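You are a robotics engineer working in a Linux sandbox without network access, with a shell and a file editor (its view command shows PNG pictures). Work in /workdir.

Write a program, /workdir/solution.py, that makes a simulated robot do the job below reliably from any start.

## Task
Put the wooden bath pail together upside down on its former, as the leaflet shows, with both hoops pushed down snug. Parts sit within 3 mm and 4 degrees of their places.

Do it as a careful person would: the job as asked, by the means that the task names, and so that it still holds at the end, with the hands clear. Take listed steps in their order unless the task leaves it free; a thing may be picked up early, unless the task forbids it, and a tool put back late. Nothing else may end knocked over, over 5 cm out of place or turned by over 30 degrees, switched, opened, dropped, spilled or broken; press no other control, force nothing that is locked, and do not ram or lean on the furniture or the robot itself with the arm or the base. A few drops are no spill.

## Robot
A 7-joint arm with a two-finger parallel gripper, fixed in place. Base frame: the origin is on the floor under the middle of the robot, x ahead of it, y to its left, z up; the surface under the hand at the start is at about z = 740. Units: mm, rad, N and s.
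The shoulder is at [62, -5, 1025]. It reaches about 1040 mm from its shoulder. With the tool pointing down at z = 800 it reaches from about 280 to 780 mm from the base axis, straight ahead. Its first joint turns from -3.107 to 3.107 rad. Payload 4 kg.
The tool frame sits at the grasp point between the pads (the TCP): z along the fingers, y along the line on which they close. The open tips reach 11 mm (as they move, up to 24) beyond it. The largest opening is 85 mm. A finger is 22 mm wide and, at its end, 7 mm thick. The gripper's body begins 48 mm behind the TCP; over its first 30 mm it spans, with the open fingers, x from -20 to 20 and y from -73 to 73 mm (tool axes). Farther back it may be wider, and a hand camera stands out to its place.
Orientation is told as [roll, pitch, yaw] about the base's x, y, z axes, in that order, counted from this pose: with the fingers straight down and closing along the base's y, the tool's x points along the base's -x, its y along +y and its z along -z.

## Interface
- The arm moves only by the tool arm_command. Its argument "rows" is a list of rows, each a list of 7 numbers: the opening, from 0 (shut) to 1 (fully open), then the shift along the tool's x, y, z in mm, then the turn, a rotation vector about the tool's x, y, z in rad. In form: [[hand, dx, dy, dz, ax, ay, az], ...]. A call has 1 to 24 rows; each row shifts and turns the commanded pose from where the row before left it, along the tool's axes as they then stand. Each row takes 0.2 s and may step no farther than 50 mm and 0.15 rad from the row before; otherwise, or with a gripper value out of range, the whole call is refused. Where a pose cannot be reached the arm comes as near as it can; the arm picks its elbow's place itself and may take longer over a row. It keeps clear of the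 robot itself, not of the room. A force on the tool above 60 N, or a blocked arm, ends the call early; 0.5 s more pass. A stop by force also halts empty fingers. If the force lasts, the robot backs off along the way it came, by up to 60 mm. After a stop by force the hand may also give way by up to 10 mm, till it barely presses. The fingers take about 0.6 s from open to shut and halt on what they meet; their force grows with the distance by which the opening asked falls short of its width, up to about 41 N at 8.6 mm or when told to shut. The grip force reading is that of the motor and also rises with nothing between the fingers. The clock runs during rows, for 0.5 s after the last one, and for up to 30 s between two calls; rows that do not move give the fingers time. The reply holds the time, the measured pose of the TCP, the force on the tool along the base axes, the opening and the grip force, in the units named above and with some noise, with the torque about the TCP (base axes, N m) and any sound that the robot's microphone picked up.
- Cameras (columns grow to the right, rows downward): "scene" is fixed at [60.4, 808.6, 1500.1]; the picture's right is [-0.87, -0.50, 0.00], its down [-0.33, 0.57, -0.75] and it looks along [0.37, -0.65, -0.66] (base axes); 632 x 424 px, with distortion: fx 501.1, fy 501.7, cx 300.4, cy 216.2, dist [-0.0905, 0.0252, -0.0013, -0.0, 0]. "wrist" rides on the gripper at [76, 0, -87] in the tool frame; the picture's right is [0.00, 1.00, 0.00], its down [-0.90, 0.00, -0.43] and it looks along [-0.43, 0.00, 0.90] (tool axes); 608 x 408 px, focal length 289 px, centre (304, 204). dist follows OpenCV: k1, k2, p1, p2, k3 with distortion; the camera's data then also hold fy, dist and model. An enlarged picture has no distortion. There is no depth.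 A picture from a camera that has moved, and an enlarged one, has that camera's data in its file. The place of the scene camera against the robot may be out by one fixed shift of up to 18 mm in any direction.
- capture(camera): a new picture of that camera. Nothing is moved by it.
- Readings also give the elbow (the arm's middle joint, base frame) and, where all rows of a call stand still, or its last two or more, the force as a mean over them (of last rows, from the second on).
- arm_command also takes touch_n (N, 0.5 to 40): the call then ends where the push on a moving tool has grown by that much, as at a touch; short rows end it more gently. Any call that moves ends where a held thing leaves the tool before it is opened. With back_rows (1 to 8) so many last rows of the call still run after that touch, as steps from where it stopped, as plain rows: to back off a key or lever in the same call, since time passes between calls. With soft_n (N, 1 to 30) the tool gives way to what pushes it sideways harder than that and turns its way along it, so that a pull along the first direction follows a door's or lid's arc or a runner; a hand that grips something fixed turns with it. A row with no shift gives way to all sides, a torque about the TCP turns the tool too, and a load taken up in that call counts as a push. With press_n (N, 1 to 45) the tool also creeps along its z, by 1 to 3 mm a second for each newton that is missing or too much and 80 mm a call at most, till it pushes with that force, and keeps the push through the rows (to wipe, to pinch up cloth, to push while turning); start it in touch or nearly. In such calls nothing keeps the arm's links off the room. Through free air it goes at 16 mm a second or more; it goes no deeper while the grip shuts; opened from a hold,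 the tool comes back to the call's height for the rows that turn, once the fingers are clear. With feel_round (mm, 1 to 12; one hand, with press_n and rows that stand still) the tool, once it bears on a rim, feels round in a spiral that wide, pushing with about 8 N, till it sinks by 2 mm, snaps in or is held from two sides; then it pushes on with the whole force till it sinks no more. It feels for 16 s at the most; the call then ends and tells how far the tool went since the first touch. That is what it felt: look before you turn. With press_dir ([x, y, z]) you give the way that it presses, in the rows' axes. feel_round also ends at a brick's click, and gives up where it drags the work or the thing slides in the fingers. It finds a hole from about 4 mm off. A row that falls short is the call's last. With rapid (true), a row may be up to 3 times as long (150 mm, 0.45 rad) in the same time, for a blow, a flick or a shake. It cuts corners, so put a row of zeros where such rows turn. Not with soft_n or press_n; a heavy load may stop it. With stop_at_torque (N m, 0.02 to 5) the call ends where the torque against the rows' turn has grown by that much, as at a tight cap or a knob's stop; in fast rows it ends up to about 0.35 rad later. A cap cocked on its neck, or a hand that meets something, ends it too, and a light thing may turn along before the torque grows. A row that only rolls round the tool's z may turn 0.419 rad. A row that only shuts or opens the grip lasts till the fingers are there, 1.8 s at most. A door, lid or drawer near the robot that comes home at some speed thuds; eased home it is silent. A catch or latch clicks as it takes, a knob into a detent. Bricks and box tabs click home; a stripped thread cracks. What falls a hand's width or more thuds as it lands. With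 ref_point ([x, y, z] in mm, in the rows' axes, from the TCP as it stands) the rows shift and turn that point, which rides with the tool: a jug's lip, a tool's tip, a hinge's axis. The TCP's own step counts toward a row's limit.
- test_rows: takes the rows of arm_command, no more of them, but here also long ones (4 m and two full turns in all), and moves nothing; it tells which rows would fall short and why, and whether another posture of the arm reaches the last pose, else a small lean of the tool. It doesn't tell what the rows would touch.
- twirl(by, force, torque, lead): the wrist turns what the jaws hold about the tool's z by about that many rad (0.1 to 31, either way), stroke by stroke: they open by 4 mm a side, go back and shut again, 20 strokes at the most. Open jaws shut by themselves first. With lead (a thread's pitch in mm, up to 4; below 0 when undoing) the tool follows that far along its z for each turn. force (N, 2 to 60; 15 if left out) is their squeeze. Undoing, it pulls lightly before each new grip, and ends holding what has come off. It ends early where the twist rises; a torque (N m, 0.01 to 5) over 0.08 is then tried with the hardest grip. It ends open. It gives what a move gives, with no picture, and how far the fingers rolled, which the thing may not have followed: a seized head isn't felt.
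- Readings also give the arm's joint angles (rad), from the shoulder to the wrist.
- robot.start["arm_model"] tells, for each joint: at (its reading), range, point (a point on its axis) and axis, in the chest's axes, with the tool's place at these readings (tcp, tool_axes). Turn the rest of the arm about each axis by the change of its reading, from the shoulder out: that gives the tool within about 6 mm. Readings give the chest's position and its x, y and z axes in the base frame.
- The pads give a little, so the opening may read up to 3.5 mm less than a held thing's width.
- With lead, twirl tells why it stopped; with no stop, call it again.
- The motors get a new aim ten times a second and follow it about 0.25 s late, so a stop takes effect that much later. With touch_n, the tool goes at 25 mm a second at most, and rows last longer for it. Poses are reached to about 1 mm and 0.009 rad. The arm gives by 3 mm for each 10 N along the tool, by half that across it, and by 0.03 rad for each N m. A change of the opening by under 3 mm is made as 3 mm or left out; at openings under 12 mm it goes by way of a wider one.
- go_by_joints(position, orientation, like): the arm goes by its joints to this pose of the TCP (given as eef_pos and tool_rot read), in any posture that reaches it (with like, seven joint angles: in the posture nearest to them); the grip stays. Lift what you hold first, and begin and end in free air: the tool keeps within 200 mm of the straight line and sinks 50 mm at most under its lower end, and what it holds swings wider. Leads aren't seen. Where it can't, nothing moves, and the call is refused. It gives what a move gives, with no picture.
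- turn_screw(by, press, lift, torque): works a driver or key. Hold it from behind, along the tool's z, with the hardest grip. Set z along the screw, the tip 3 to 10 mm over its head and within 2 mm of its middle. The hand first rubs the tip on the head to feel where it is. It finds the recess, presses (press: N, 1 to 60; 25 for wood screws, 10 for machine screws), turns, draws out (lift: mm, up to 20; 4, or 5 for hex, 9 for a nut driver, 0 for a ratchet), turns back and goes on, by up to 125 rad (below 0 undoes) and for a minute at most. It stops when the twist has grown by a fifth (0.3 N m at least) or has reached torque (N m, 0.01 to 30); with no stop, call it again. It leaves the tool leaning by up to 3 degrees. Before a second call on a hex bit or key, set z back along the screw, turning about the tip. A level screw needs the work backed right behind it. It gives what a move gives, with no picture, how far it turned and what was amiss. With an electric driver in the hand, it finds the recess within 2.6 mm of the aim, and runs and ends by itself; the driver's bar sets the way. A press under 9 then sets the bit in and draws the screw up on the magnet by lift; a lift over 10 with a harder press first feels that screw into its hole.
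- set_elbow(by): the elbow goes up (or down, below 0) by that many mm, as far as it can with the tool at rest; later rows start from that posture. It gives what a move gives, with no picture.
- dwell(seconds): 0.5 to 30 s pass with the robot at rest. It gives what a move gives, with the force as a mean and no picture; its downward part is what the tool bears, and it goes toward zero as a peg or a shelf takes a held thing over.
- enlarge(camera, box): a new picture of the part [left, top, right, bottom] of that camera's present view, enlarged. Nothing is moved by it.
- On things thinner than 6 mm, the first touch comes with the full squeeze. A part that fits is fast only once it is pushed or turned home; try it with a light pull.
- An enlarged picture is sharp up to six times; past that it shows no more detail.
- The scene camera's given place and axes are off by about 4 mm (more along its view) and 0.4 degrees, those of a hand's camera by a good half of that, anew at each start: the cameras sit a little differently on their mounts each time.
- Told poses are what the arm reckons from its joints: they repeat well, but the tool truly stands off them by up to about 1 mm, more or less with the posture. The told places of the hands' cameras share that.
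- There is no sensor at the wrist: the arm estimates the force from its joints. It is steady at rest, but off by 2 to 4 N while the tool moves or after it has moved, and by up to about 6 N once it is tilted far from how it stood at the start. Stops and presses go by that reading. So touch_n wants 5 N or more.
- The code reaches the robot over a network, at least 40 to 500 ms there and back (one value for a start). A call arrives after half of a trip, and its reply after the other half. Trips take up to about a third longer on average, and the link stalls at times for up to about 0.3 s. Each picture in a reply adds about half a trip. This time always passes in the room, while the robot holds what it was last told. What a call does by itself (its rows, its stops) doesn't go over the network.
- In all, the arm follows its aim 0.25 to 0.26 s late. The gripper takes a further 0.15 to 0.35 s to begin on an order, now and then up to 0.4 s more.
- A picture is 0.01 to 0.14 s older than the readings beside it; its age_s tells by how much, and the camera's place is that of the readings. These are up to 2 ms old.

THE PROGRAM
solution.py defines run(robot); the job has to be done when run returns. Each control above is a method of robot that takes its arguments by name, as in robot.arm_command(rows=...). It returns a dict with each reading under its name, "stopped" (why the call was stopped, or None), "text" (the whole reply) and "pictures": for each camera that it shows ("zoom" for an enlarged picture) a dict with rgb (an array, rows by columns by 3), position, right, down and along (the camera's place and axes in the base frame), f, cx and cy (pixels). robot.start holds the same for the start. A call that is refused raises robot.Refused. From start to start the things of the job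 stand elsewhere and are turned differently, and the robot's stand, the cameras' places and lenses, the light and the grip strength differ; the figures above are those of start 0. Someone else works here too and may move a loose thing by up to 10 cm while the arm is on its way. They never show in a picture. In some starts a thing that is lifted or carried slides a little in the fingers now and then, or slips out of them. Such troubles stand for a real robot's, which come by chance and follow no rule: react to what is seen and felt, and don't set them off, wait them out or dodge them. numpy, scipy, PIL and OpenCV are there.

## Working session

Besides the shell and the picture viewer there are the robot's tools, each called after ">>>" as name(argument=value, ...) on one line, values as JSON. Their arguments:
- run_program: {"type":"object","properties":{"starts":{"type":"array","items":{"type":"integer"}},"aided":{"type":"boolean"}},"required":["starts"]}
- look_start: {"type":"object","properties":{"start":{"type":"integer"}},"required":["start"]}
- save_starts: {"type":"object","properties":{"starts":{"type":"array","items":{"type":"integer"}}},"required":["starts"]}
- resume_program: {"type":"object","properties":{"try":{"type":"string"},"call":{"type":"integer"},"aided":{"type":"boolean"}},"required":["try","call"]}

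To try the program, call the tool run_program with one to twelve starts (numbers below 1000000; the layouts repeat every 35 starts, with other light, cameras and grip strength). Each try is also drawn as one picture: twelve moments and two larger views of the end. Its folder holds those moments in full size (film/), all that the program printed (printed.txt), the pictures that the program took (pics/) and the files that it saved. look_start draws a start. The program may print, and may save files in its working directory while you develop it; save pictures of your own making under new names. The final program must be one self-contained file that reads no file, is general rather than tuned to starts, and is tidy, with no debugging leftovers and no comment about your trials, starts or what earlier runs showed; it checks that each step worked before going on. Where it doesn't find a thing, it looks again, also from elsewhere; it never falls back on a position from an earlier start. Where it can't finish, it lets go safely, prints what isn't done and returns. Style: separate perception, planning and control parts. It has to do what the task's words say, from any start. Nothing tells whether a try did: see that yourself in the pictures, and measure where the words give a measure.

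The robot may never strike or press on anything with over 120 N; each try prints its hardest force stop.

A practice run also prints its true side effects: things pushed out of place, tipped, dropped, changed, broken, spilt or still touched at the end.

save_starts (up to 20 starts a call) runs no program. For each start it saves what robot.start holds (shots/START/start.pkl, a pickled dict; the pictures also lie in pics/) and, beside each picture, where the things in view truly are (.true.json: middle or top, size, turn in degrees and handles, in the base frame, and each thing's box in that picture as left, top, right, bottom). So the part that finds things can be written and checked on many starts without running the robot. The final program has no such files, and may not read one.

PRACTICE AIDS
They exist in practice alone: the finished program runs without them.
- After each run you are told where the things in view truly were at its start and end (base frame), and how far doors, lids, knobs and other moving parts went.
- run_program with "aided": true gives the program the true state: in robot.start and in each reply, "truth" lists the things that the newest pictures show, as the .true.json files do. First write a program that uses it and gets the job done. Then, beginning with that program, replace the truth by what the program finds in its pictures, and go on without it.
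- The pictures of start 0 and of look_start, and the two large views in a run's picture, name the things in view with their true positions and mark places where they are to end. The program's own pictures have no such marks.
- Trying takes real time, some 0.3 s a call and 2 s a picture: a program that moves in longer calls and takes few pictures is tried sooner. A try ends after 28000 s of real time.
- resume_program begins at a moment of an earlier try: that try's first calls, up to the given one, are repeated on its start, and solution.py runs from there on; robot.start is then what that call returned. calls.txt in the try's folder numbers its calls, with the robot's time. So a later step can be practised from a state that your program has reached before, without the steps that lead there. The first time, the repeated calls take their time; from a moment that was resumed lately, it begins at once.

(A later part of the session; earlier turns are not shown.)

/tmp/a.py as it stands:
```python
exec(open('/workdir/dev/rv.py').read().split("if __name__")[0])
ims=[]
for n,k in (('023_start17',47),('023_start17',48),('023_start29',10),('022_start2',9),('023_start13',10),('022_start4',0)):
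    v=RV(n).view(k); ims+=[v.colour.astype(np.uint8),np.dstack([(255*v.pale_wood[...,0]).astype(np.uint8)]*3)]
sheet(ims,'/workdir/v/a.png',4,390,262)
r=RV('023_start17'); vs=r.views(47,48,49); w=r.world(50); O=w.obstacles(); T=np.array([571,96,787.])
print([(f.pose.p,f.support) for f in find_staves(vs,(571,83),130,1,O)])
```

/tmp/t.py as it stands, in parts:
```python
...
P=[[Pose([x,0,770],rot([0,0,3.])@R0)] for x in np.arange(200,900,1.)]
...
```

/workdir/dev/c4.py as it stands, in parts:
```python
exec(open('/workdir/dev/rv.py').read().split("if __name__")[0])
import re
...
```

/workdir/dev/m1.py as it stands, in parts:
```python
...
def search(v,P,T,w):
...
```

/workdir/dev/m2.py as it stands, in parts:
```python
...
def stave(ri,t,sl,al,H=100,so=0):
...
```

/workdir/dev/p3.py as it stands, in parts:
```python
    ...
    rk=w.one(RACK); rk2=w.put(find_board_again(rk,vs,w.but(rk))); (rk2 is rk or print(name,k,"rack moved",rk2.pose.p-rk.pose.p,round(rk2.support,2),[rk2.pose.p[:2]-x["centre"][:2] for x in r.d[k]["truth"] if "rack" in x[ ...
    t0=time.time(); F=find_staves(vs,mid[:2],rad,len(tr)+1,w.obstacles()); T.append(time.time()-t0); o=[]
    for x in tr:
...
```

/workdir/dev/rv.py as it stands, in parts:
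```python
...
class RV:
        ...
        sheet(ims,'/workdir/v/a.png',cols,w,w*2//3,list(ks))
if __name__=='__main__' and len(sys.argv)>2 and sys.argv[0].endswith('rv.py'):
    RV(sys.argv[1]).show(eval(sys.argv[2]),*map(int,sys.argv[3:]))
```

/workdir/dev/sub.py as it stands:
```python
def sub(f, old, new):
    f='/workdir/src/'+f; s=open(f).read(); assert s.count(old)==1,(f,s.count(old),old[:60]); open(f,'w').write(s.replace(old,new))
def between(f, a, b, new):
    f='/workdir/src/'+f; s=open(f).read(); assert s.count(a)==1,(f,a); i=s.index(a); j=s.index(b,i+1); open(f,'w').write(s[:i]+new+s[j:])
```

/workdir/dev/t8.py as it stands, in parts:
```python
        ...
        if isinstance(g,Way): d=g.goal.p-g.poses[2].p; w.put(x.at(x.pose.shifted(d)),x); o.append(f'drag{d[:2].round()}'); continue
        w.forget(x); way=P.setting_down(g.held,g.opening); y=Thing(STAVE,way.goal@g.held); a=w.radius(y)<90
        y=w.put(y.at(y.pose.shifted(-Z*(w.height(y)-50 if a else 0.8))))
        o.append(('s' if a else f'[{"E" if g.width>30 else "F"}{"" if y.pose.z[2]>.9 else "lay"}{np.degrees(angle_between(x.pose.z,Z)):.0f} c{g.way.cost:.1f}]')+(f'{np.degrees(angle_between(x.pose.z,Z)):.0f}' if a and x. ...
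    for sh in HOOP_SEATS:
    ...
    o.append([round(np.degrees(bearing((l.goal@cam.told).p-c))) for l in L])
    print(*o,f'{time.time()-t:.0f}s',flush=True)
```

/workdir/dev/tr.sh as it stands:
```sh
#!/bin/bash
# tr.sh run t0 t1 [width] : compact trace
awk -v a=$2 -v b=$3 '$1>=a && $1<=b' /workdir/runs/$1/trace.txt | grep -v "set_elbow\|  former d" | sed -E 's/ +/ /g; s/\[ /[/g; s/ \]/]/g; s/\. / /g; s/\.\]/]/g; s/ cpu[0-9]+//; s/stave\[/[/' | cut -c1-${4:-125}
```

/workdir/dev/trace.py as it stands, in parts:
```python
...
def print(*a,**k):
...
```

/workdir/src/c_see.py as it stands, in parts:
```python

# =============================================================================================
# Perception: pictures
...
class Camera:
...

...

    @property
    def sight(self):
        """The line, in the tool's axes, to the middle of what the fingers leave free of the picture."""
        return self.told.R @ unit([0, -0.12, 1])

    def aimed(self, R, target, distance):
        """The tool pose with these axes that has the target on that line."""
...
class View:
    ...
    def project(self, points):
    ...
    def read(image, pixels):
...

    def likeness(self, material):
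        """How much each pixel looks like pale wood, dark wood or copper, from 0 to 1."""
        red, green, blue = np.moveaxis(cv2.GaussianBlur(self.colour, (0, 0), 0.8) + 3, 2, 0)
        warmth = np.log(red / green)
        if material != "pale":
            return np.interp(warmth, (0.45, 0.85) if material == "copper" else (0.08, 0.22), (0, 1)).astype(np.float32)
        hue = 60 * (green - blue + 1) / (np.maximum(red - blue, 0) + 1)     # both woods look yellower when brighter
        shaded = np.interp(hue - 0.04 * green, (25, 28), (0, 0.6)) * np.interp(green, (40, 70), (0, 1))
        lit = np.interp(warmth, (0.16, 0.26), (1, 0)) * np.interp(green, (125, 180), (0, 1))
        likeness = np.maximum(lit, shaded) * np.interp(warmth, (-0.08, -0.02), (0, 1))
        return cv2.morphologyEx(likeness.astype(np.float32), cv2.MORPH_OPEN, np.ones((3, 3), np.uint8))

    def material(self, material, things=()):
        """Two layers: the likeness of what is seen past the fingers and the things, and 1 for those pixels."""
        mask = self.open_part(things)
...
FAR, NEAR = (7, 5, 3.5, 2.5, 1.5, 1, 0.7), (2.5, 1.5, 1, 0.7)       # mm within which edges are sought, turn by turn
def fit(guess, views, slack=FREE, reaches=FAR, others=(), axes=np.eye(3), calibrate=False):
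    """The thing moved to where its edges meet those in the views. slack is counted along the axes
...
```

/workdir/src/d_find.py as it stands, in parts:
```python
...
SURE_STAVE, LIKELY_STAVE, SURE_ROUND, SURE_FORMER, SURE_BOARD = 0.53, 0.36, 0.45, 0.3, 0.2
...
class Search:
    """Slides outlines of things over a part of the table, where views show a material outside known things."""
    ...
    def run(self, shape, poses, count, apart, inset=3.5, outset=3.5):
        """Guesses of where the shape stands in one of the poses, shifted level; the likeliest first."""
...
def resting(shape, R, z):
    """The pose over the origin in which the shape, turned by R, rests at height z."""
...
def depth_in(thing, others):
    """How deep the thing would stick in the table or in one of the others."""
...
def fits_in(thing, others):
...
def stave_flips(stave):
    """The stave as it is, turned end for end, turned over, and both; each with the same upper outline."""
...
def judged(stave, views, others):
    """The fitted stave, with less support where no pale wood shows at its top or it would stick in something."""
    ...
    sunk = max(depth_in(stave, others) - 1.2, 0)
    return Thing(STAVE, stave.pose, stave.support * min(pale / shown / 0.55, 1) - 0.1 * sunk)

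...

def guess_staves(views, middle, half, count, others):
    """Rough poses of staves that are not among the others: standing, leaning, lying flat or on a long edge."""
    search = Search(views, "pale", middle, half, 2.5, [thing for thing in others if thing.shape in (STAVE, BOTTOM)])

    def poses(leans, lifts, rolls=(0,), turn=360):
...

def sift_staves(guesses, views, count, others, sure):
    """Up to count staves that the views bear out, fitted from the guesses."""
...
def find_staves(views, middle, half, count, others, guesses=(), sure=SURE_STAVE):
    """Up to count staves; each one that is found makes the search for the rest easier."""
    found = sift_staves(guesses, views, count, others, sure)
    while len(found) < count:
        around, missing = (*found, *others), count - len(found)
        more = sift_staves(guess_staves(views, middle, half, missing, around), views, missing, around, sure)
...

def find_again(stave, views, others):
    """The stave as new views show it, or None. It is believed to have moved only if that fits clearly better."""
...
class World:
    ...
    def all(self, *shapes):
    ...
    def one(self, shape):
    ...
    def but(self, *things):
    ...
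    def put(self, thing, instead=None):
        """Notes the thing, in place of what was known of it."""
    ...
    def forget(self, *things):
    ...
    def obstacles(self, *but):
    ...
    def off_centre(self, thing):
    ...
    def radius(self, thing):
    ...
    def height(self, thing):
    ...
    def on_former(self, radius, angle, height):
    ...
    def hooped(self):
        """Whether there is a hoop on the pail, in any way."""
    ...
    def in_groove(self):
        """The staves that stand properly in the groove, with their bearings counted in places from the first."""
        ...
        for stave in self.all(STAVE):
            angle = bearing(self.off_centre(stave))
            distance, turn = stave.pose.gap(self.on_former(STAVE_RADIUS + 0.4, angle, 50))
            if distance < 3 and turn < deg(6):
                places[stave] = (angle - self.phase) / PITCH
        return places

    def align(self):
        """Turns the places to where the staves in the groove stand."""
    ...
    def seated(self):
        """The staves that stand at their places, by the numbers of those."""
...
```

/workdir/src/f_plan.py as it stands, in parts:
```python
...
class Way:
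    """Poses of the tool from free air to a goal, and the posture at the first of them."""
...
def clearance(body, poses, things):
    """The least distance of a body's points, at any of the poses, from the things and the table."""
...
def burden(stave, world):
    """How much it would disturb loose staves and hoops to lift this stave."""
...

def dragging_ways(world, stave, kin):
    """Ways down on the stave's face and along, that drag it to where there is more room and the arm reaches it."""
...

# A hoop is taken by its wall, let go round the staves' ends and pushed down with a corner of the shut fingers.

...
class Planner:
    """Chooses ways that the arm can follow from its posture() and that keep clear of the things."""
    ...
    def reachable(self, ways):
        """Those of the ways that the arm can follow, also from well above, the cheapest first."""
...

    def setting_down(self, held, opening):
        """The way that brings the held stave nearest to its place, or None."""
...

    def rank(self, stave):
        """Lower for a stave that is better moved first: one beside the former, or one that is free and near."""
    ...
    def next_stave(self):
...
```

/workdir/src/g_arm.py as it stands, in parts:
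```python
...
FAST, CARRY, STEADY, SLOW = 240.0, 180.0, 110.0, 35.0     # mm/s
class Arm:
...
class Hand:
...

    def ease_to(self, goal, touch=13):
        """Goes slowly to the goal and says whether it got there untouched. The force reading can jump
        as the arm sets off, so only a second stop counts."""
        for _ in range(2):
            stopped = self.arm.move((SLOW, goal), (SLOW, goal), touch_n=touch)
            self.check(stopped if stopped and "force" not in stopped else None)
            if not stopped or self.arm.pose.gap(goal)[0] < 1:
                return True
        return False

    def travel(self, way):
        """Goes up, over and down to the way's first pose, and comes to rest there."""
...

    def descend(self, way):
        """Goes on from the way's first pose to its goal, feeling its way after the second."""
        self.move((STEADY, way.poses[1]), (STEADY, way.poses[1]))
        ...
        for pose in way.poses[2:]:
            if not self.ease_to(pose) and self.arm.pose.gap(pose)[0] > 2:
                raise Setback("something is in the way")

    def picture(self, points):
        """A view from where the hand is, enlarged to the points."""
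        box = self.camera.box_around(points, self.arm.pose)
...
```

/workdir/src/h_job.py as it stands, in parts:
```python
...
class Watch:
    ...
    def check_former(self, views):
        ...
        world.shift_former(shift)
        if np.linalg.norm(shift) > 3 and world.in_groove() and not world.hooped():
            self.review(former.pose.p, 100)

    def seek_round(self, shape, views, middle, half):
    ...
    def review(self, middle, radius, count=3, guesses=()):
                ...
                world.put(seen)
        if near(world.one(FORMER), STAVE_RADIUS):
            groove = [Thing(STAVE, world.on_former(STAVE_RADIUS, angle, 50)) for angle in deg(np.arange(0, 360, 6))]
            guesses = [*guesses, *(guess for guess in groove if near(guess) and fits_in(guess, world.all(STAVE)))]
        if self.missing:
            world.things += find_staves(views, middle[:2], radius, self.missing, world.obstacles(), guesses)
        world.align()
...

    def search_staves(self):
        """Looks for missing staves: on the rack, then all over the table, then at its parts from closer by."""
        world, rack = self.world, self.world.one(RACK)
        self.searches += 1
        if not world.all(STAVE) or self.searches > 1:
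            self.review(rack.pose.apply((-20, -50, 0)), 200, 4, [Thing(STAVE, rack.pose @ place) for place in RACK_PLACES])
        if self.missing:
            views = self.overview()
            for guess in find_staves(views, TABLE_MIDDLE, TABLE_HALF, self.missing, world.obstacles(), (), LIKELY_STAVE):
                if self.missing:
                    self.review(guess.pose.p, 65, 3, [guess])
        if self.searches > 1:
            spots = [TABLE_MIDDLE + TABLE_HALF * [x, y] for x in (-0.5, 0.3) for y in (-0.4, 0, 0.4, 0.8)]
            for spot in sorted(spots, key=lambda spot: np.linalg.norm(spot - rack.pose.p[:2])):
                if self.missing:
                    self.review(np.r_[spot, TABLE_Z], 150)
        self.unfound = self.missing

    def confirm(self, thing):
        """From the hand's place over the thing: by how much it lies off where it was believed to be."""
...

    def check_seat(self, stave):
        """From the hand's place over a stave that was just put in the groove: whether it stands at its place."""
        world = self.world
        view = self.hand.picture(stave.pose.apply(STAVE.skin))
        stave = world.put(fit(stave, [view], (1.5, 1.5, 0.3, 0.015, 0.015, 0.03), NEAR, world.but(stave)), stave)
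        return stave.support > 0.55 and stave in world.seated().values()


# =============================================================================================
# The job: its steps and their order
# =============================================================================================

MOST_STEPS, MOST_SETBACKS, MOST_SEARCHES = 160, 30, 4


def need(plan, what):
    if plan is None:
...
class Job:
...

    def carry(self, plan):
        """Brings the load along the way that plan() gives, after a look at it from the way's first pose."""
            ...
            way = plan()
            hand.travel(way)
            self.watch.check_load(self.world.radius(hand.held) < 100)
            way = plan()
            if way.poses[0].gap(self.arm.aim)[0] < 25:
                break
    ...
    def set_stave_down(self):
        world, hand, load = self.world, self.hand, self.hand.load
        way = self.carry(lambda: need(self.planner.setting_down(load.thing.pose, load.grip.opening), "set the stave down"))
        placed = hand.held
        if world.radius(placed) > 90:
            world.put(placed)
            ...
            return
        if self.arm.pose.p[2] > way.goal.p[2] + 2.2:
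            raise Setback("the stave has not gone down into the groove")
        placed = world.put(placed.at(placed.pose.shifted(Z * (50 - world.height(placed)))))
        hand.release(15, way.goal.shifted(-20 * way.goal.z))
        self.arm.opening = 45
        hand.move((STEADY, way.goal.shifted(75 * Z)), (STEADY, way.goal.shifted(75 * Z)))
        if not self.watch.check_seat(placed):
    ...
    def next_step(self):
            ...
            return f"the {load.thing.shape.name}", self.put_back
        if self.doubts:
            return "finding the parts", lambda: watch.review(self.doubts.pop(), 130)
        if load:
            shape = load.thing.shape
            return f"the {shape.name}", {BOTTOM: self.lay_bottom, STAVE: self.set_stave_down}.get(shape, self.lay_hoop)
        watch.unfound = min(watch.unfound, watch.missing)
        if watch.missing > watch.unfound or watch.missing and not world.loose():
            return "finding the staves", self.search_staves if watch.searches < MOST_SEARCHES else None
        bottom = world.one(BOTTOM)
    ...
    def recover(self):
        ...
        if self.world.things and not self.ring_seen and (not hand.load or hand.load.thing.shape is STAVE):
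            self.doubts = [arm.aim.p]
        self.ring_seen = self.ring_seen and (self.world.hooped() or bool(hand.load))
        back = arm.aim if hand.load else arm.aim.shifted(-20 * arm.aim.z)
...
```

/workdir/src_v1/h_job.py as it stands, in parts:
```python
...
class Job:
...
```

```bash
cd /workdir && cat > /tmp/e.py <<'EOF'
exec(open('/workdir/dev/sub.py').read())
between('c_see.py','''    def likeness(self''','''    def material''','''    def likeness(self, material):
        """How much each pixel looks like copper, dark wood, pale wood or pale wood in full light, from 0 to 1."""
        red, green, blue = np.moveaxis(cv2.GaussianBlur(self.colour, (0, 0), 0.8) + 3, 2, 0)
        warmth = np.log(red / green)
        if material in ("copper", "dark"):
            return np.interp(warmth, (0.45, 0.85) if material == "copper" else (0.08, 0.22), (0, 1)).astype(np.float32)
        likeness = np.interp(warmth, (0.16, 0.26), (1, 0)) * np.interp(green, (125, 180), (0, 1))
        if material == "pale":
            hue = 60 * (green - blue + 1) / (np.maximum(red - blue, 0) + 1)
            yellow = np.interp(hue - 0.04 * green, (25, 28), (0, 1)) * np.interp(green, (40, 70), (0, 1))
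            likeness = np.maximum(likeness, cv2.morphologyEx(yellow, cv2.MORPH_OPEN, np.ones((3, 3), np.uint8)))
        return (likeness * np.interp(warmth, (-0.08, -0.02), (0, 1))).astype(np.float32)

''')
sub('d_find.py','pale / shown / 0.55','pale / shown / 0.75')
sub('d_find.py','def guess_staves(views, middle, half, count, others):','def guess_staves(views, material, middle, half, count, others):')
sub('d_find.py','Search(views, "pale", middle, half, 2.5,','Search(views, material, middle, half, 2.5,')
between('d_find.py','''    while len(found) < count:
        around, missing''','''def find_again''','''    for material in ("lit", "pale"):
        while len(found) < count:
            around, missing = (*found, *others), count - len(found)
            guesses = guess_staves(views, material, middle, half, missing, around)
            more = sift_staves(guesses, views, missing, around, sure)
            if not more:
                break
            found += more
    return found


''')
EOF
python /tmp/e.py; sed -i 's/    t0=time.time(); F=find_staves(vs,mid\[:2\],rad,len(tr)+1/    t0=time.time(); F=find_staves(vs,mid[:2],rad,len(tr)+(k%3==0)/' dev/p3.py;  python /tmp/a.py; (timeout 570 python dev/p3.py 0 "022_*,023_*" > /tmp/o0 2>&1 & timeout 570 python dev/p3.py 1 "022_*,023_*" > /tmp/o1 2>&1; wait); cat /tmp/o0 /tmp/o1 | grep -v "rack moved"; python dev/p1.py 0 | tail -25 | paste - - - - - | sed 's/  */ /g'
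```

```text
[(array([570.97,  96.08, 787.72]), 0.6509009072259082)]
022_start19 259 BAD t90 z770 e161.4 dt5 s0.78
023_start15 88 low0.59
023_start29 91 low0.60
44 1 6.286020156664726 17.375239610671997
022_start19 94 BAD t91 z771 e115.9 dt4 s0.76
022_start20 81 low0.57
022_start29 136 BAD t86 z757 e170.5 dt3 s0.69
45 2 6.076352125719974 17.133498430252075
ring 98	[[0.77 0.89 0.96 1. 1. ]	 [0.44 0.52 0.82 0.99 1. ]	 [0.87 0.91 1. 1. 1. ]	 [0.62 0.72 0.99 1. 1. ]]
stand 99	[[0.48 0.57 0.83 0.95 1. ]	 [0.12 0.19 0.62 0.93 0.99]	 [0.97 0.98 1. 1. 1. ]	 [0.91 0.95 1. 1. 1. ]]
lie 40	[[0.96 0.98 1. 1. 1. ]	 [0.67 0.95 1. 1. 1. ]	 [0.97 0.98 1. 1. 1. ]	 [0.71 0.96 1. 1. 1. ]]
gap 14	[[0. 0.02 0.06 0.21 0.21]	 [0. 0. 0.02 0.11 0.12]	 [0. 0. 0.29 0.69 0.86]	 [0. 0. 0.01 0.46 0.65]]
gap2 2	[[0.12 0.12 0.14 0.16 0.16]	 [0.06 0.06 0.07 0.08 0.08]	 [0.39 0.39 0.4 0.42 0.42]	 [0.05 0.06 0.1 0.13 0.14]]
```

```bash
cd /workdir && cat > /tmp/e.py <<'EOF'
exec(open('/workdir/dev/sub.py').read())
between('d_find.py','def judged(','def settle_stave','''def judged(stave, views, others):
    """The fitted stave, with less support where the views show no pale wood or it would stick in something."""
    points, tally = stave.pose.apply(STAVE.core[::5]), np.full(2, 3.0)
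    for view in views:
        hidden = np.any([other.hides(points, view.pose.p) for other in others], 0)
        tally += (view.read(view.pale_wood, view.project(points)[None])[0] * ~hidden[..., None]).sum(0)
    sunk = max(depth_in(stave, others) - 1.2, 0)
    return Thing(STAVE, stave.pose, stave.support * min(tally[0] / tally[1] / 0.55, 1) - 0.1 * sunk)


''')
EOF
python /tmp/e.py; python /tmp/a.py; cat > dev/ih.py <<'EOF'
import sys,glob,re,numpy as np
def vec(s): return np.array([float(x) for x in re.findall(r'-?\d+\.?\d*',s)])
N=0
for d in sorted(sum([glob.glob(f'/workdir/runs/{r}_*') for r in sys.argv[1:]],[])):
    L=open(d+'/trace.txt').read().splitlines()
    for i,l in enumerate(L):
        if '  take ' in l: w=float(re.search(r' w([\d.]+)',l)[1]); c=float(re.search(r'cost([\d.]+)',l)[1]); first=True
        if l.split()[1:2]==['==']: pic=int(re.search(r'pic (\d+)',l)[1])
        if 'inhand' in l and '|e' in l and 9<w<9.5:
            e=vec(re.search(r'\|e\[(.*?)\]',l)[1]); dd=vec(l.split(' d ')[1]); N+=1
            t=float(re.search(r' t([\d.]+)',l)[1]); tt=float(re.search(r'\] t(\d+) y',l.split('|')[1])[1])
            if np.linalg.norm(e)>2.4 or abs(dd[0])>2 or abs(dd[4])>1.5 or abs(t-tt)>1.6: print(d.split('/')[-1],'t',l.split()[0],'pic',pic,'cost',c,'e',e,'tilt',t,tt,'d',dd[[0,2,4]],re.search(r's0\.\d+',l)[0])
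print(N)
EOF
python dev/ih.py 022 023
```

```text
[(array([570.97,  96.08, 787.72]), 0.6509009072259082)]
022_start19 t 302 pic 47 cost 0.8 e [-27.3   0.2  12.2] tilt 27.4 5.0 d [-23.3  -6.3 -27.2] s0.77
022_start19 t 307 pic 47 cost 0.8 e [  0.9 -30.   -1.1] tilt 1.9 32.0 d [-0.1 -0.   0.1] s0.43
022_start29 t 243 pic 39 cost 0.2 e [-0.7  1.6 -2.7] tilt 0.9 1.0 d [-2.  -0.8  0.6] s0.62
022_start4 t 247 pic 39 cost 0.1 e [ 0.1 -0.9  0. ] tilt 1.1 1.0 d [-2.2 -0.1 -0.4] s0.88
022_start4 t 307 pic 47 cost 0.1 e [ 0.6 -0.4 -0.4] tilt 1.5 2.0 d [-2.5  0.2 -0.1] s0.80
022_start8 t 362 pic 51 cost 0.1 e [0.9 1.7 1.1] tilt 1.4 0.0 d [ 2.4 -1.2  1.2] s0.84
023_start29 t 329 pic 52 cost 3.7 e [4.8 1.  2.1] tilt 3.0 3.0 d [ 4.6 -0.9  2.8] s0.71
198
```

```bash
cd /workdir && dev/tr.sh 023_start29 317 341 150; dev/tr.sh 023_start29 454 545 150 | grep -v "put rack"; python dev/rv.py 023_start29 "[52,53,54,71,72,73]" 3 520
```

```text
317 confirm [463.9 598.6 795.8] t0.2 s0.65 y-179 |e[-0.1 -0.4 -0.2] t0 y-179 d [-0.3 0.1 -0]
317 take open30 w9.3 cost3.7 z [-8 31 -95] at [-4.2 4.6 66.2]
320 ease True [0.6 0.3 0.4] F [-1 -0.7 0.9]
325 holding 9.6 9.2
325 == set_stave_down call 183 pic 52
329 inhand [575.8 252 939.1] t3.0 s0.71 r86.9 y88 |e[4.8 1 2.1] t3 y87 d [4.6 0.1 -0.9] [-0 2.8 0.7]
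334 ease True [-0.3 -0.6 0.1] F [-0.4 -0.3 0.6]
335 ease True [0.3 0.8 0.6] F [-0.2 0.4 0.6]
336 ease True [0.5 0.1 1.2] F [-0.7 1.6 3.7]
336 put [572.6 245.2 808] t0.4 s0.71 r79.8 y89 |e[-45.4 17.2 -0] t0 y53
341 put [571.3 244.4 808] t0.4 s0.91 r79.0 y89 |e[3.3 -0.6 -3] t4 y89
341 == move_stave call 195 pic 55
341 == review call 195 pic 55
454 inhand [521.6 238.4 934.9] t0.6 s0.75 r87.9 y125 |e[0.6 0.4 -1.1] t1 y125 d [0.2 0.1 1.4] [0.2 0.1 -0.3]
460 ease True [-0.3 0.3 -0.5] F [-0.1 -0.5 0.4]
461 ease True [-3 4.8 0.4] F [-4.2 4.6 3.3]
462 ease True [-1.7 5.3 2.4] F [-2.1 5.6 4.1]
462 SETBACK the stave has not gone down into the groove
462 == recover call 256 pic 71
464 == review call 257 pic 71
472 put [513.8 344.5 752.9] t94.6 s0.76 y97 hollow |e[0.8 -0.5 0.9] t95 y85
472 put [646 187 808.1] t0.7 s0.65 r78.7 y17 |e[-0 -0 0.1] t0 y17
472 put [617.9 228.2 808] t0.2 s0.81 r78.9 y53 |e[-0.1 0.2 0] t0 y53
472 put [572.3 244.5 808] t0.2 s0.69 r79.4 y90 |e[6.3 0.5 0] t0 y96
472 == set_stave_down call 263 pic 74
475 inhand [520.1 237.3 935.3] t0.9 s0.74 r87.9 y125 |e[0.1 0.3 -0.7] t1 y125 d [-0.1 -0.5 0.5] [0.5 0.1 -0.3]
480 ease True [-0.4 0.8 -0.2] F [-0.8 -0.2 1.5]
482 ease True [-2.2 4.8 1] F [-3.8 5.4 2.3]
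483 ease True [-1.1 5.9 3.3] F [-4.4 6 4.4]
483 SETBACK the stave has not gone down into the groove
483 == recover call 271 pic 76
485 == review call 272 pic 76
492 put [513.6 344.5 753] t94.8 s0.75 y101 hollow |e[0.6 -0.5 1] t95 y85
492 put [646.2 186.5 808.1] t0.3 s0.67 r79.2 y17 |e[0.2 0.5 0.1] t0 y17
492 put [618 227.5 808.1] t0.3 s0.73 r78.9 y54 |e[0 0.5 0.1] t0 y54
492 found [505.6 215.3 835.8] t0.9 s0.59 r81.9 y136 |e[-112.4 -11.7 27.8] t0 y54
492 == set_stave_down call 278 pic 79
498 inhand [572.9 252.2 936.2] t0.8 s0.69 r87.4 y88 |e[-0.1 -0.8 -0.8] t0 y88 d [0 -0.2 0.1] [-0 -0 -0.1]
503 ease True [-0.3 -0.6 0] F [-0.7 -1.3 1.6]
504 ease True [-0.3 0.5 -0.6] F [-0.6 0.8 0.1]
506 ease True [0.2 0.5 3.8] F [-0.8 -1.6 6.5]
506 SETBACK the stave has not gone down into the groove
506 == recover call 286 pic 81
508 == put_back call 287 pic 81
515 ease True [0 -0 3] F [-1.8 -2.7 6.9]
515 put [406.5 470.7 800.3] t0.4 s0.69 y-179 |e[-120.5 -54.3 43.3] t89 y62
520 == review call 291 pic 81
530 put [408.3 470.9 796.8] t4.0 s0.81 y-179 |e[0.3 -0.1 0.8] t4 y-179
530 == review call 297 pic 84
539 put [645.1 138.9 808] t0.4 s0.63 r79.0 y-19 |e[0.1 0.9 0] t0 y-19
539 put [513.4 344.4 752.8] t94.8 s0.71 y102 hollow |e[0.4 -0.6 0.8] t95 y85
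539 put [646.4 186.3 808.1] t0.3 s0.62 r79.2 y17 |e[0.4 0.3 0.1] t0 y17
539 put [618.8 227.4 808.1] t0.4 s0.65 r79.5 y53 |e[-0.2 1.4 0.1] t0 y53
539 found [632.9 267.1 757.2] t86.9 s0.77 y73 up |e[0.9 0.1 0.2] t87 y73
539 == move_stave call 303 pic 87
```

View /workdir/v/a.png

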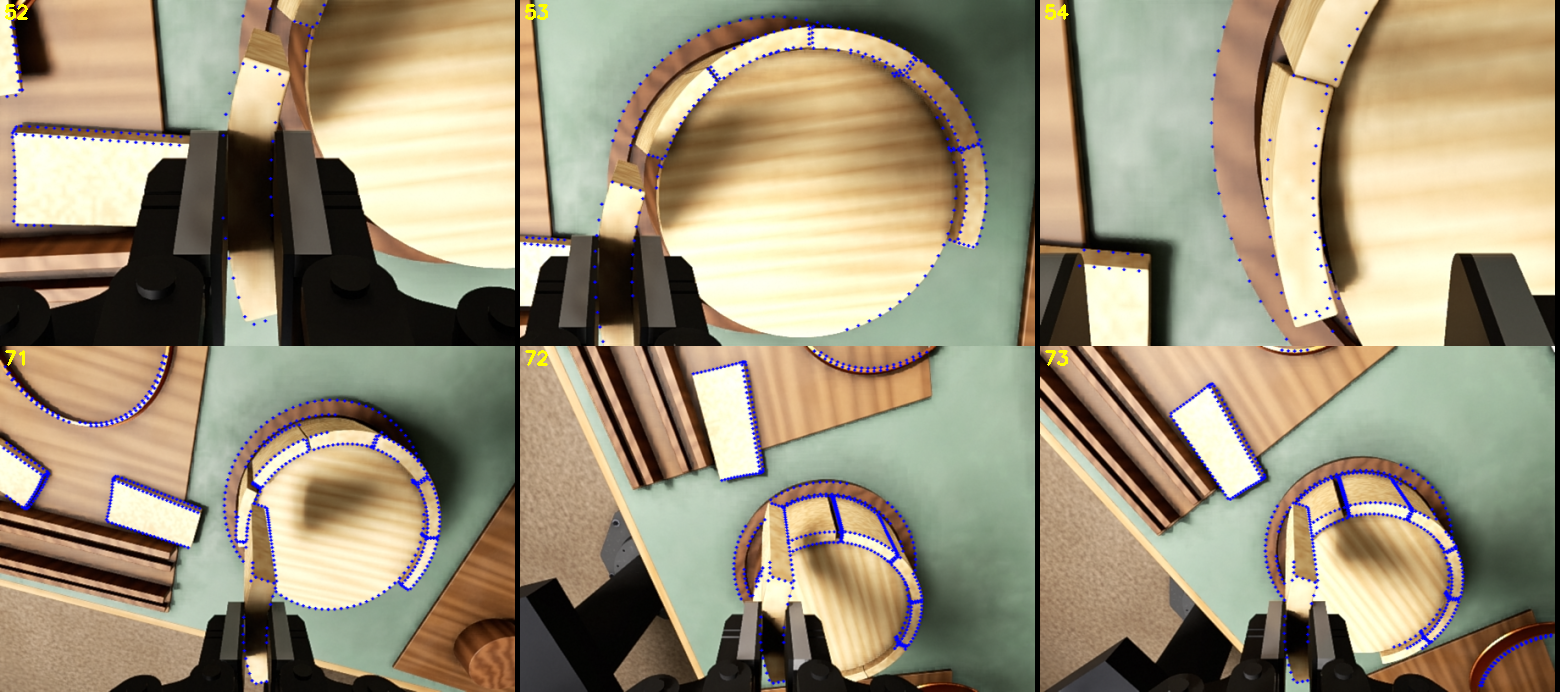

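```bash
cd /workdir && cat > /tmp/e.py <<'EOF'
exec(open('/workdir/dev/sub.py').read())
# --- seat check, stricter groove test
between('d_find.py','''            angle = bearing(self.off_centre(stave))
            distance, turn''','''        return places''','''            angle = bearing(self.off_centre(stave))
            off = self.on_former(STAVE_RADIUS, angle, 50).inv() @ stave.pose
            if abs(off.p[0]) < 3 and abs(off.p[2]) < 1.8 and off.z[2] > np.cos(deg(3)) and off.x[0] > np.cos(deg(6)):
                places[stave] = (angle - self.phase) / PITCH
''')
between('h_job.py','    def check_seat','''# ======''','''    def check_seat(self, stave):
        """From the hand's place over a stave that was just put in the groove, and from a step to the side:
        whether it stands at its place."""
        world, hand = self.world, self.hand
        views = [hand.picture(stave.pose.apply(STAVE.skin))]
        aside = hand.arm.aim.shifted(75 * stave.pose.x)
        if not hand.planner.reachable([Way([aside, aside])]):
            aside = hand.arm.aim.shifted(-60 * stave.pose.x)
        hand.move((FAST, aside), (FAST, aside))
        views.append(hand.picture(stave.pose.apply(STAVE.skin)))
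        others = world.but(stave)
        stave = world.put(judged(fit(stave, views, (3, 3, 3, 0.06, 0.06, 0.06), FAR[2:], others), views, others), stave)
        return stave.support > 0.6 and stave in world.seated().values()


''')
sub('h_job.py','''        if self.arm.pose.p[2] > way.goal.p[2] + 2.2:
            raise Setback("the stave has not gone down into the groove")
''','''        if self.arm.pose.p[2] > way.goal.p[2] + 2.2:
            self.watch.check_load(False)
            placed = hand.held
            if world.height(placed) > 52:
                raise Setback("the stave has not gone down into the groove")
''')
sub('h_job.py','''        hand.release(15, way.goal.shifted(-20 * way.goal.z))
''','''        hand.release(15, way.goal.shifted(-24 * way.goal.z))
''')
sub('g_arm.py','''            if not self.ease_to(pose) and self.arm.pose.gap(pose)[0] > 2:
                raise Setback("something is in the way")
''','''            self.ease_to(pose)
            off = self.arm.pose.p - pose.p
            if np.hypot(*off[:2]) > 3 or abs(off[2]) > early:
                raise Setback("something is in the way")
''')
sub('g_arm.py','''    def descend(self, way):
        """Goes on from the way's first pose to its goal, feeling its way after the second."""''','''    def descend(self, way, early=3.5):
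        """Goes on from the way's first pose to its goal, feeling its way after the second. It may land so much early."""''')
between('g_arm.py','    def ease_to','    def travel','''    def ease_to(self, goal, touch=13):
        """Goes slowly to the goal or to a touch. The force reading can jump as the arm sets off, so only
        a second stop counts."""
        for _ in range(2):
            stopped = self.arm.move((SLOW, goal), (SLOW, goal), touch_n=touch)
            self.check(stopped if stopped and "force" not in stopped else None)
            if not stopped or self.arm.pose.gap(goal)[0] < 1:
                break

''')
sub('h_job.py','''        hand.travel(way)
        hand.descend(way)
        return way
''','''        hand.travel(way)
        hand.descend(way, early)
        return way
''')
sub('h_job.py','def carry(self, plan):','def carry(self, plan, early=3.5):')
between('h_job.py','''        way = self.carry(lambda: need(self.planner.setting_down''','''        placed = hand.held
        if world.radius''','''        way = self.carry(lambda: need(self.planner.setting_down(load.thing.pose, load.grip.opening, not self.doubts),
                                      "set the stave down"), 8)
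''')
between('f_plan.py','    def setting_down','    def rank','''    def setting_down(self, held, opening, may_seat):
        """The way that brings the held stave nearest to its place, or None."""
        plans = [self.seating] * may_seat + [self.standing, self.laying]
        return next(filter(None, (plan(held, opening, self.world.obstacles()) for plan in plans)), None)

''')
between('h_job.py','''        if self.doubts:
            return "finding''','''        watch.unfound = min''','''        if load:
            shape = load.thing.shape
            return f"the {shape.name}", {BOTTOM: self.lay_bottom, STAVE: self.set_stave_down}.get(shape, self.lay_hoop)
        if self.doubts:
            return "the staves", lambda: watch.review(self.doubts.pop(), 130)
''')
sub('h_job.py','return "finding the staves", self.search_staves if','return "the staves", self.search_staves if')
sub('h_job.py','''            self.doubts = [arm.aim.p]
''','''            self.doubts = [place for place in self.doubts if np.linalg.norm(place - arm.aim.p) > 100] + [arm.aim.p]
''')
sub('h_job.py','''world.in_groove() and not world.hooped():
            self.review(former.pose.p, 100)
''','''world.in_groove() and not world.hooped():
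            raise Setback("the former has been moved with staves on it")
''')
sub('h_job.py','''    @property
    def missing(self):
        """How many staves are neither in the hand nor at a known place."""
        load = self.hand.load
        return STAVES - len(self.world.all(STAVE)) - bool(load and load.thing.shape is STAVE)
''','''    missing = property(lambda self: STAVES - len(self.world.all(STAVE)))
''')
between('h_job.py','    def search_staves(self):\n        """Looks for','    def confirm','''    def search_staves(self):
        """Looks for missing staves: on the rack, then all over the table, then at its parts from closer by."""
        world, rack = self.world, self.world.one(RACK)
        self.searches += 1
        if self.missing > 2:
            self.review(rack.pose.apply((-20, -50, 0)), 200, 4, [Thing(STAVE, rack.pose @ place) for place in RACK_PLACES])
        if self.missing:
            views = self.overview()
            for guess in find_staves(views, TABLE_MIDDLE, TABLE_HALF, self.missing, world.obstacles(), (), LIKELY_STAVE):
                if self.missing:
                    self.review(guess.pose.p, 65, 3, [guess])
        spots = [TABLE_MIDDLE + TABLE_HALF * [x, y] for x in (-0.5, 0.3) for y in (-0.4, 0, 0.4, 0.8)]
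        for spot in [world.one(FORMER).pose.p[:2], *sorted(spots, key=lambda spot: np.linalg.norm(spot - rack.pose.p[:2]))]:
            if self.missing:
                self.review(np.r_[spot, TABLE_Z], 150, 4)
        self.unfound = self.missing

''')
sub('h_job.py','MOST_SEARCHES = 160, 30, 4','MOST_SEARCHES = 160, 30, 3')
# --- staves on top of the pail
sub('c_see.py','''"""How much each pixel looks like copper, dark wood, pale wood or pale wood in full light, from 0 to 1."""
        red, green, blue = np.moveaxis(cv2.GaussianBlur(self.colour, (0, 0), 0.8) + 3, 2, 0)
''','''"""How much each pixel looks like an edge, copper, dark wood, pale wood or pale wood in full light, from 0 to 1."""
        red, green, blue = np.moveaxis(cv2.GaussianBlur(self.colour, (0, 0), 0.8) + 3, 2, 0)
        if material == "edge":
            return cv2.GaussianBlur(np.minimum(np.hypot(*np.gradient(green + blue)) / 25, 1), (0, 0), 1.2)
''')
between('d_find.py','def guess_staves','def sift_staves','''def stave_poses(leans, lifts, rolls=(0,), turn=360):
    """Poses of a stave over the origin, turned every way, at these lifts over a board."""
    return [resting(STAVE, rot(Z * deg(yaw)) @ rot(Y * deg(lean)) @ rot(Z * deg(roll)), TABLE_Z + BOARD + lift)
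            for lean, lift, roll, yaw in product(leans, lifts, rolls, range(0, turn, 6))]


def guess_staves(views, material, middle, half, count, others):
    """Rough poses of staves that are not among the others: standing, leaning, lying flat or on a long edge."""
    search = Search(views, material, middle, half, 2.5, [thing for thing in others if thing.shape in (STAVE, BOTTOM)])
    more = min(count, 4) + 2
    upright = (search.run(STAVE, stave_poses([0], [0, 12]), count + 2, 20)
               + search.run(STAVE, stave_poses([-30, -20, -10, 15, 25, 35], [0]), more, 20))
    lying = (search.run(STAVE, stave_poses([95], [-6, 0, 6, 12, 21, 30], turn=180), more, 14)
             + search.run(STAVE, stave_poses([48, 60, 72, 84], [0, 8]), more, 14)
             + search.run(STAVE, stave_poses([90], [0], [-90, -60, -35, 35, 60], 180), more, 14))
    return upright + [flip for guess in lying for flip in stave_flips(guess)]


def guess_on_former(views, world):
    """Rough poses of staves that stand in the groove, or lie on top of the former, pale on pale."""
    top = FORMER_FOOT + FORMER_TOP + 10 - BOARD
    search = Search(views, "edge", world.one(FORMER).pose.p[:2], 75, 2)
    lying = search.run(STAVE, stave_poses([85, 95], [top, top + 6, top + 10], turn=180), 8, 8, 0, 5)
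    groove = [Thing(STAVE, world.on_former(STAVE_RADIUS, angle, 50)) for angle in deg(np.arange(0, 360, 6))]
    return ([guess for guess in groove if fits_in(guess, world.all(STAVE))]
            + [flip for guess in lying for flip in stave_flips(guess)])


''')
between('h_job.py','''        if near(world.one(FORMER), STAVE_RADIUS):''','''        if self.missing:
            world.things +=''','''        if self.missing and near(world.one(FORMER), STAVE_RADIUS):
            guesses = [*guesses, *filter(near, guess_on_former(views, world))]
''')
# --- dragging
between('f_plan.py','def dragging_ways','# A hoop is taken','''def pressing_tools(stave, others):
    """Poses of the nearly shut fingers on the stave's upper face or edge that have room, each with its lean."""
    up, spots = stave.pose.R[2], ((6.2, 0, 0), (-2, 0, 0), (-1, 25, 0), (-1, -25, 0))
    spot = stave.pose.apply(spots[int(up[0] < 0) if abs(up[0]) > 0.5 else 2 + int(up[1] < 0)])
    for lean, way, side in product((0, 12, 24, 36), heading(deg(np.arange(0, 360, 30))), (1, -1)):
        tool = Pose.from_axes(spot, side * np.cross(Z, way), np.tan(deg(lean)) * way - Z)
        tool = tool.shifted(tool.x * np.sign(tool.x @ way) * PAD_HALF_WIDTH * (lean > 0) - tool.z * tip_reach(12))
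        if (lean or side > 0) and clearance(hand_points(12), [tool], others) > 2:
            yield tool, lean


def dragging_ways(world, stave, kin):
    """Ways down on the stave and along, that drag it to where there is more room and the arm reaches it."""
    others, boards = world.obstacles(stave), world.all(RACK, TRAY)
    loose = [thing for thing in others if thing.shape is not TRAY]
    sides = stave.pose.apply(list(product([0], (-34, 34), (-10, 20)))) * [1, 1, 0] + (TABLE_Z + 24) * Z
    front = min(board.pose.apply(board.shape.skin)[:, 0].min() for board in boards)
    stuck, weight, slides = max(depth_in(stave, others), 0), burden(stave, world), []
    for slide in [length * way for length in (35, 60, 90) for way in heading(deg(np.arange(0, 360, 15)))]:
        end = stave.at(stave.pose.shifted(slide))
        if clearance(STAVE.core, between([stave.pose, end.pose]), others) > 0.5 - stuck:
            room = min(thing.distance(sides + slide, 14).min() for thing in loose)
            off_board = min(board.distance(end.pose.p[None] * [1, 1, 0] + TABLE_Z * Z, 90)[0] for board in boards)
            too_far = np.linalg.norm((end.pose.p - kin.shoulder)[:2]) - 0.92 * (kin.upper_arm + kin.forearm)
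            hemmed = np.maximum([too_far / 12, (170 - world.radius(end)) / 6, (front + 50 - end.pose.p[0]) / 3], 0).sum()
            slides.append((weight + np.linalg.norm(slide) / 60 - room / 4 + off_board / 15 + hemmed, slide))
    return [Way([tool.shifted(-60 * tool.z), tool.shifted(8 * Z), tool, tool.shifted(slide)], cost + lean / 24)
            for tool, lean in pressing_tools(stave, others) for cost, slide in sorted(slides, key=lambda s: s[0])[:12]]


''')
EOF
python /tmp/e.py && cat > dev/q1.py <<'EOF'
exec(open('/workdir/dev/rv.py').read().split("if __name__")[0])
for n,k in eval(sys.argv[1]):
    r=RV(n); w=r.world(k); q=r.d[k]['q']; P=Planner(kin,w,lambda:q); w.align(); o=[n,len(w.loose())]; t=time.time()
    for _ in range(8):
        if not w.loose(): break
        res=P.next_stave()
        if not res: o.append('STUCK'); break
        x,g=res
        if isinstance(g,Way): d=g.goal.p-g.poses[2].p; y=w.put(x.at(x.pose.shifted(d)),x); o.append(f'drag{d[:2].round()} z{g.goal.z} r{w.radius(y):.0f}'); continue
        w.forget(x); way=P.setting_down(g.held,g.opening,True); y=Thing(STAVE,way.goal@g.held); a=w.radius(y)<90
        y=w.put(y.at(y.pose.shifted(-Z*(w.height(y)-50 if a else 0.8))))
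        o.append(('s' if a else f'[{"E" if g.width>30 else "F"}{"" if y.pose.z[2]>.9 else "lay"}{np.degrees(angle_between(x.pose.z,Z)):.0f} c{g.way.cost:.1f}]'))
    print(*o,f'{time.time()-t:.0f}s',flush=True)
EOF
sed -i 's/P.setting_down(g.held,g.opening)/P.setting_down(g.held,g.opening,True)/' dev/t8.py
python dev/q1.py "[('023_start29',152),('023_start17',127),('023_start17',128),('023_start29',133),('023_start19',60)]"; python dev/t8.py "[3,19,29]" | cut -c1-200
```

```text
023_start29 1 drag[60.  0.] z[-0. -0. -1.] r160 [Elay87 c4.4] [E85 c0.3] s 3s
023_start17 0 0s
023_start17 0 0s
023_start29 2 drag[35.  0.] z[-0.  0. -1.] r182 [Elay95 c2.0] [E95 c2.5] s drag[60.  0.] z[ 0.  0. -1.] r160 [Elay87 c4.3] [E85 c0.3] s 12s
023_start19 1 drag[  0. -90.] z[ 0.21  0.   -0.98] r314 [E95 c3.1] s 1s
3 B 0.2 True s s s s s s s s [E88 c1.9] s drag[-16. -58.] [E95 c2.8] s H 0.1 True H 0.2 True pppp pppp [120, -30, -120] 3s
19 B 0.4 True s s s s s s s s s drag[  0. -90.] [E95 c3.5] s H 2.7 True H 0.2 True -ppp -ppp [150, -60, -120] 3s
29 B 0.2 True s s s s s s [Elay96 c1.8] [E85 c0.4] s [Elay88 c0.4] [E95 c0.7] s [Elay95 c4.1] [E95 c2.8] s STUCK1 H 0.8 True H 0.1 True pppp pppp [150, -30, -120] 14s
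```

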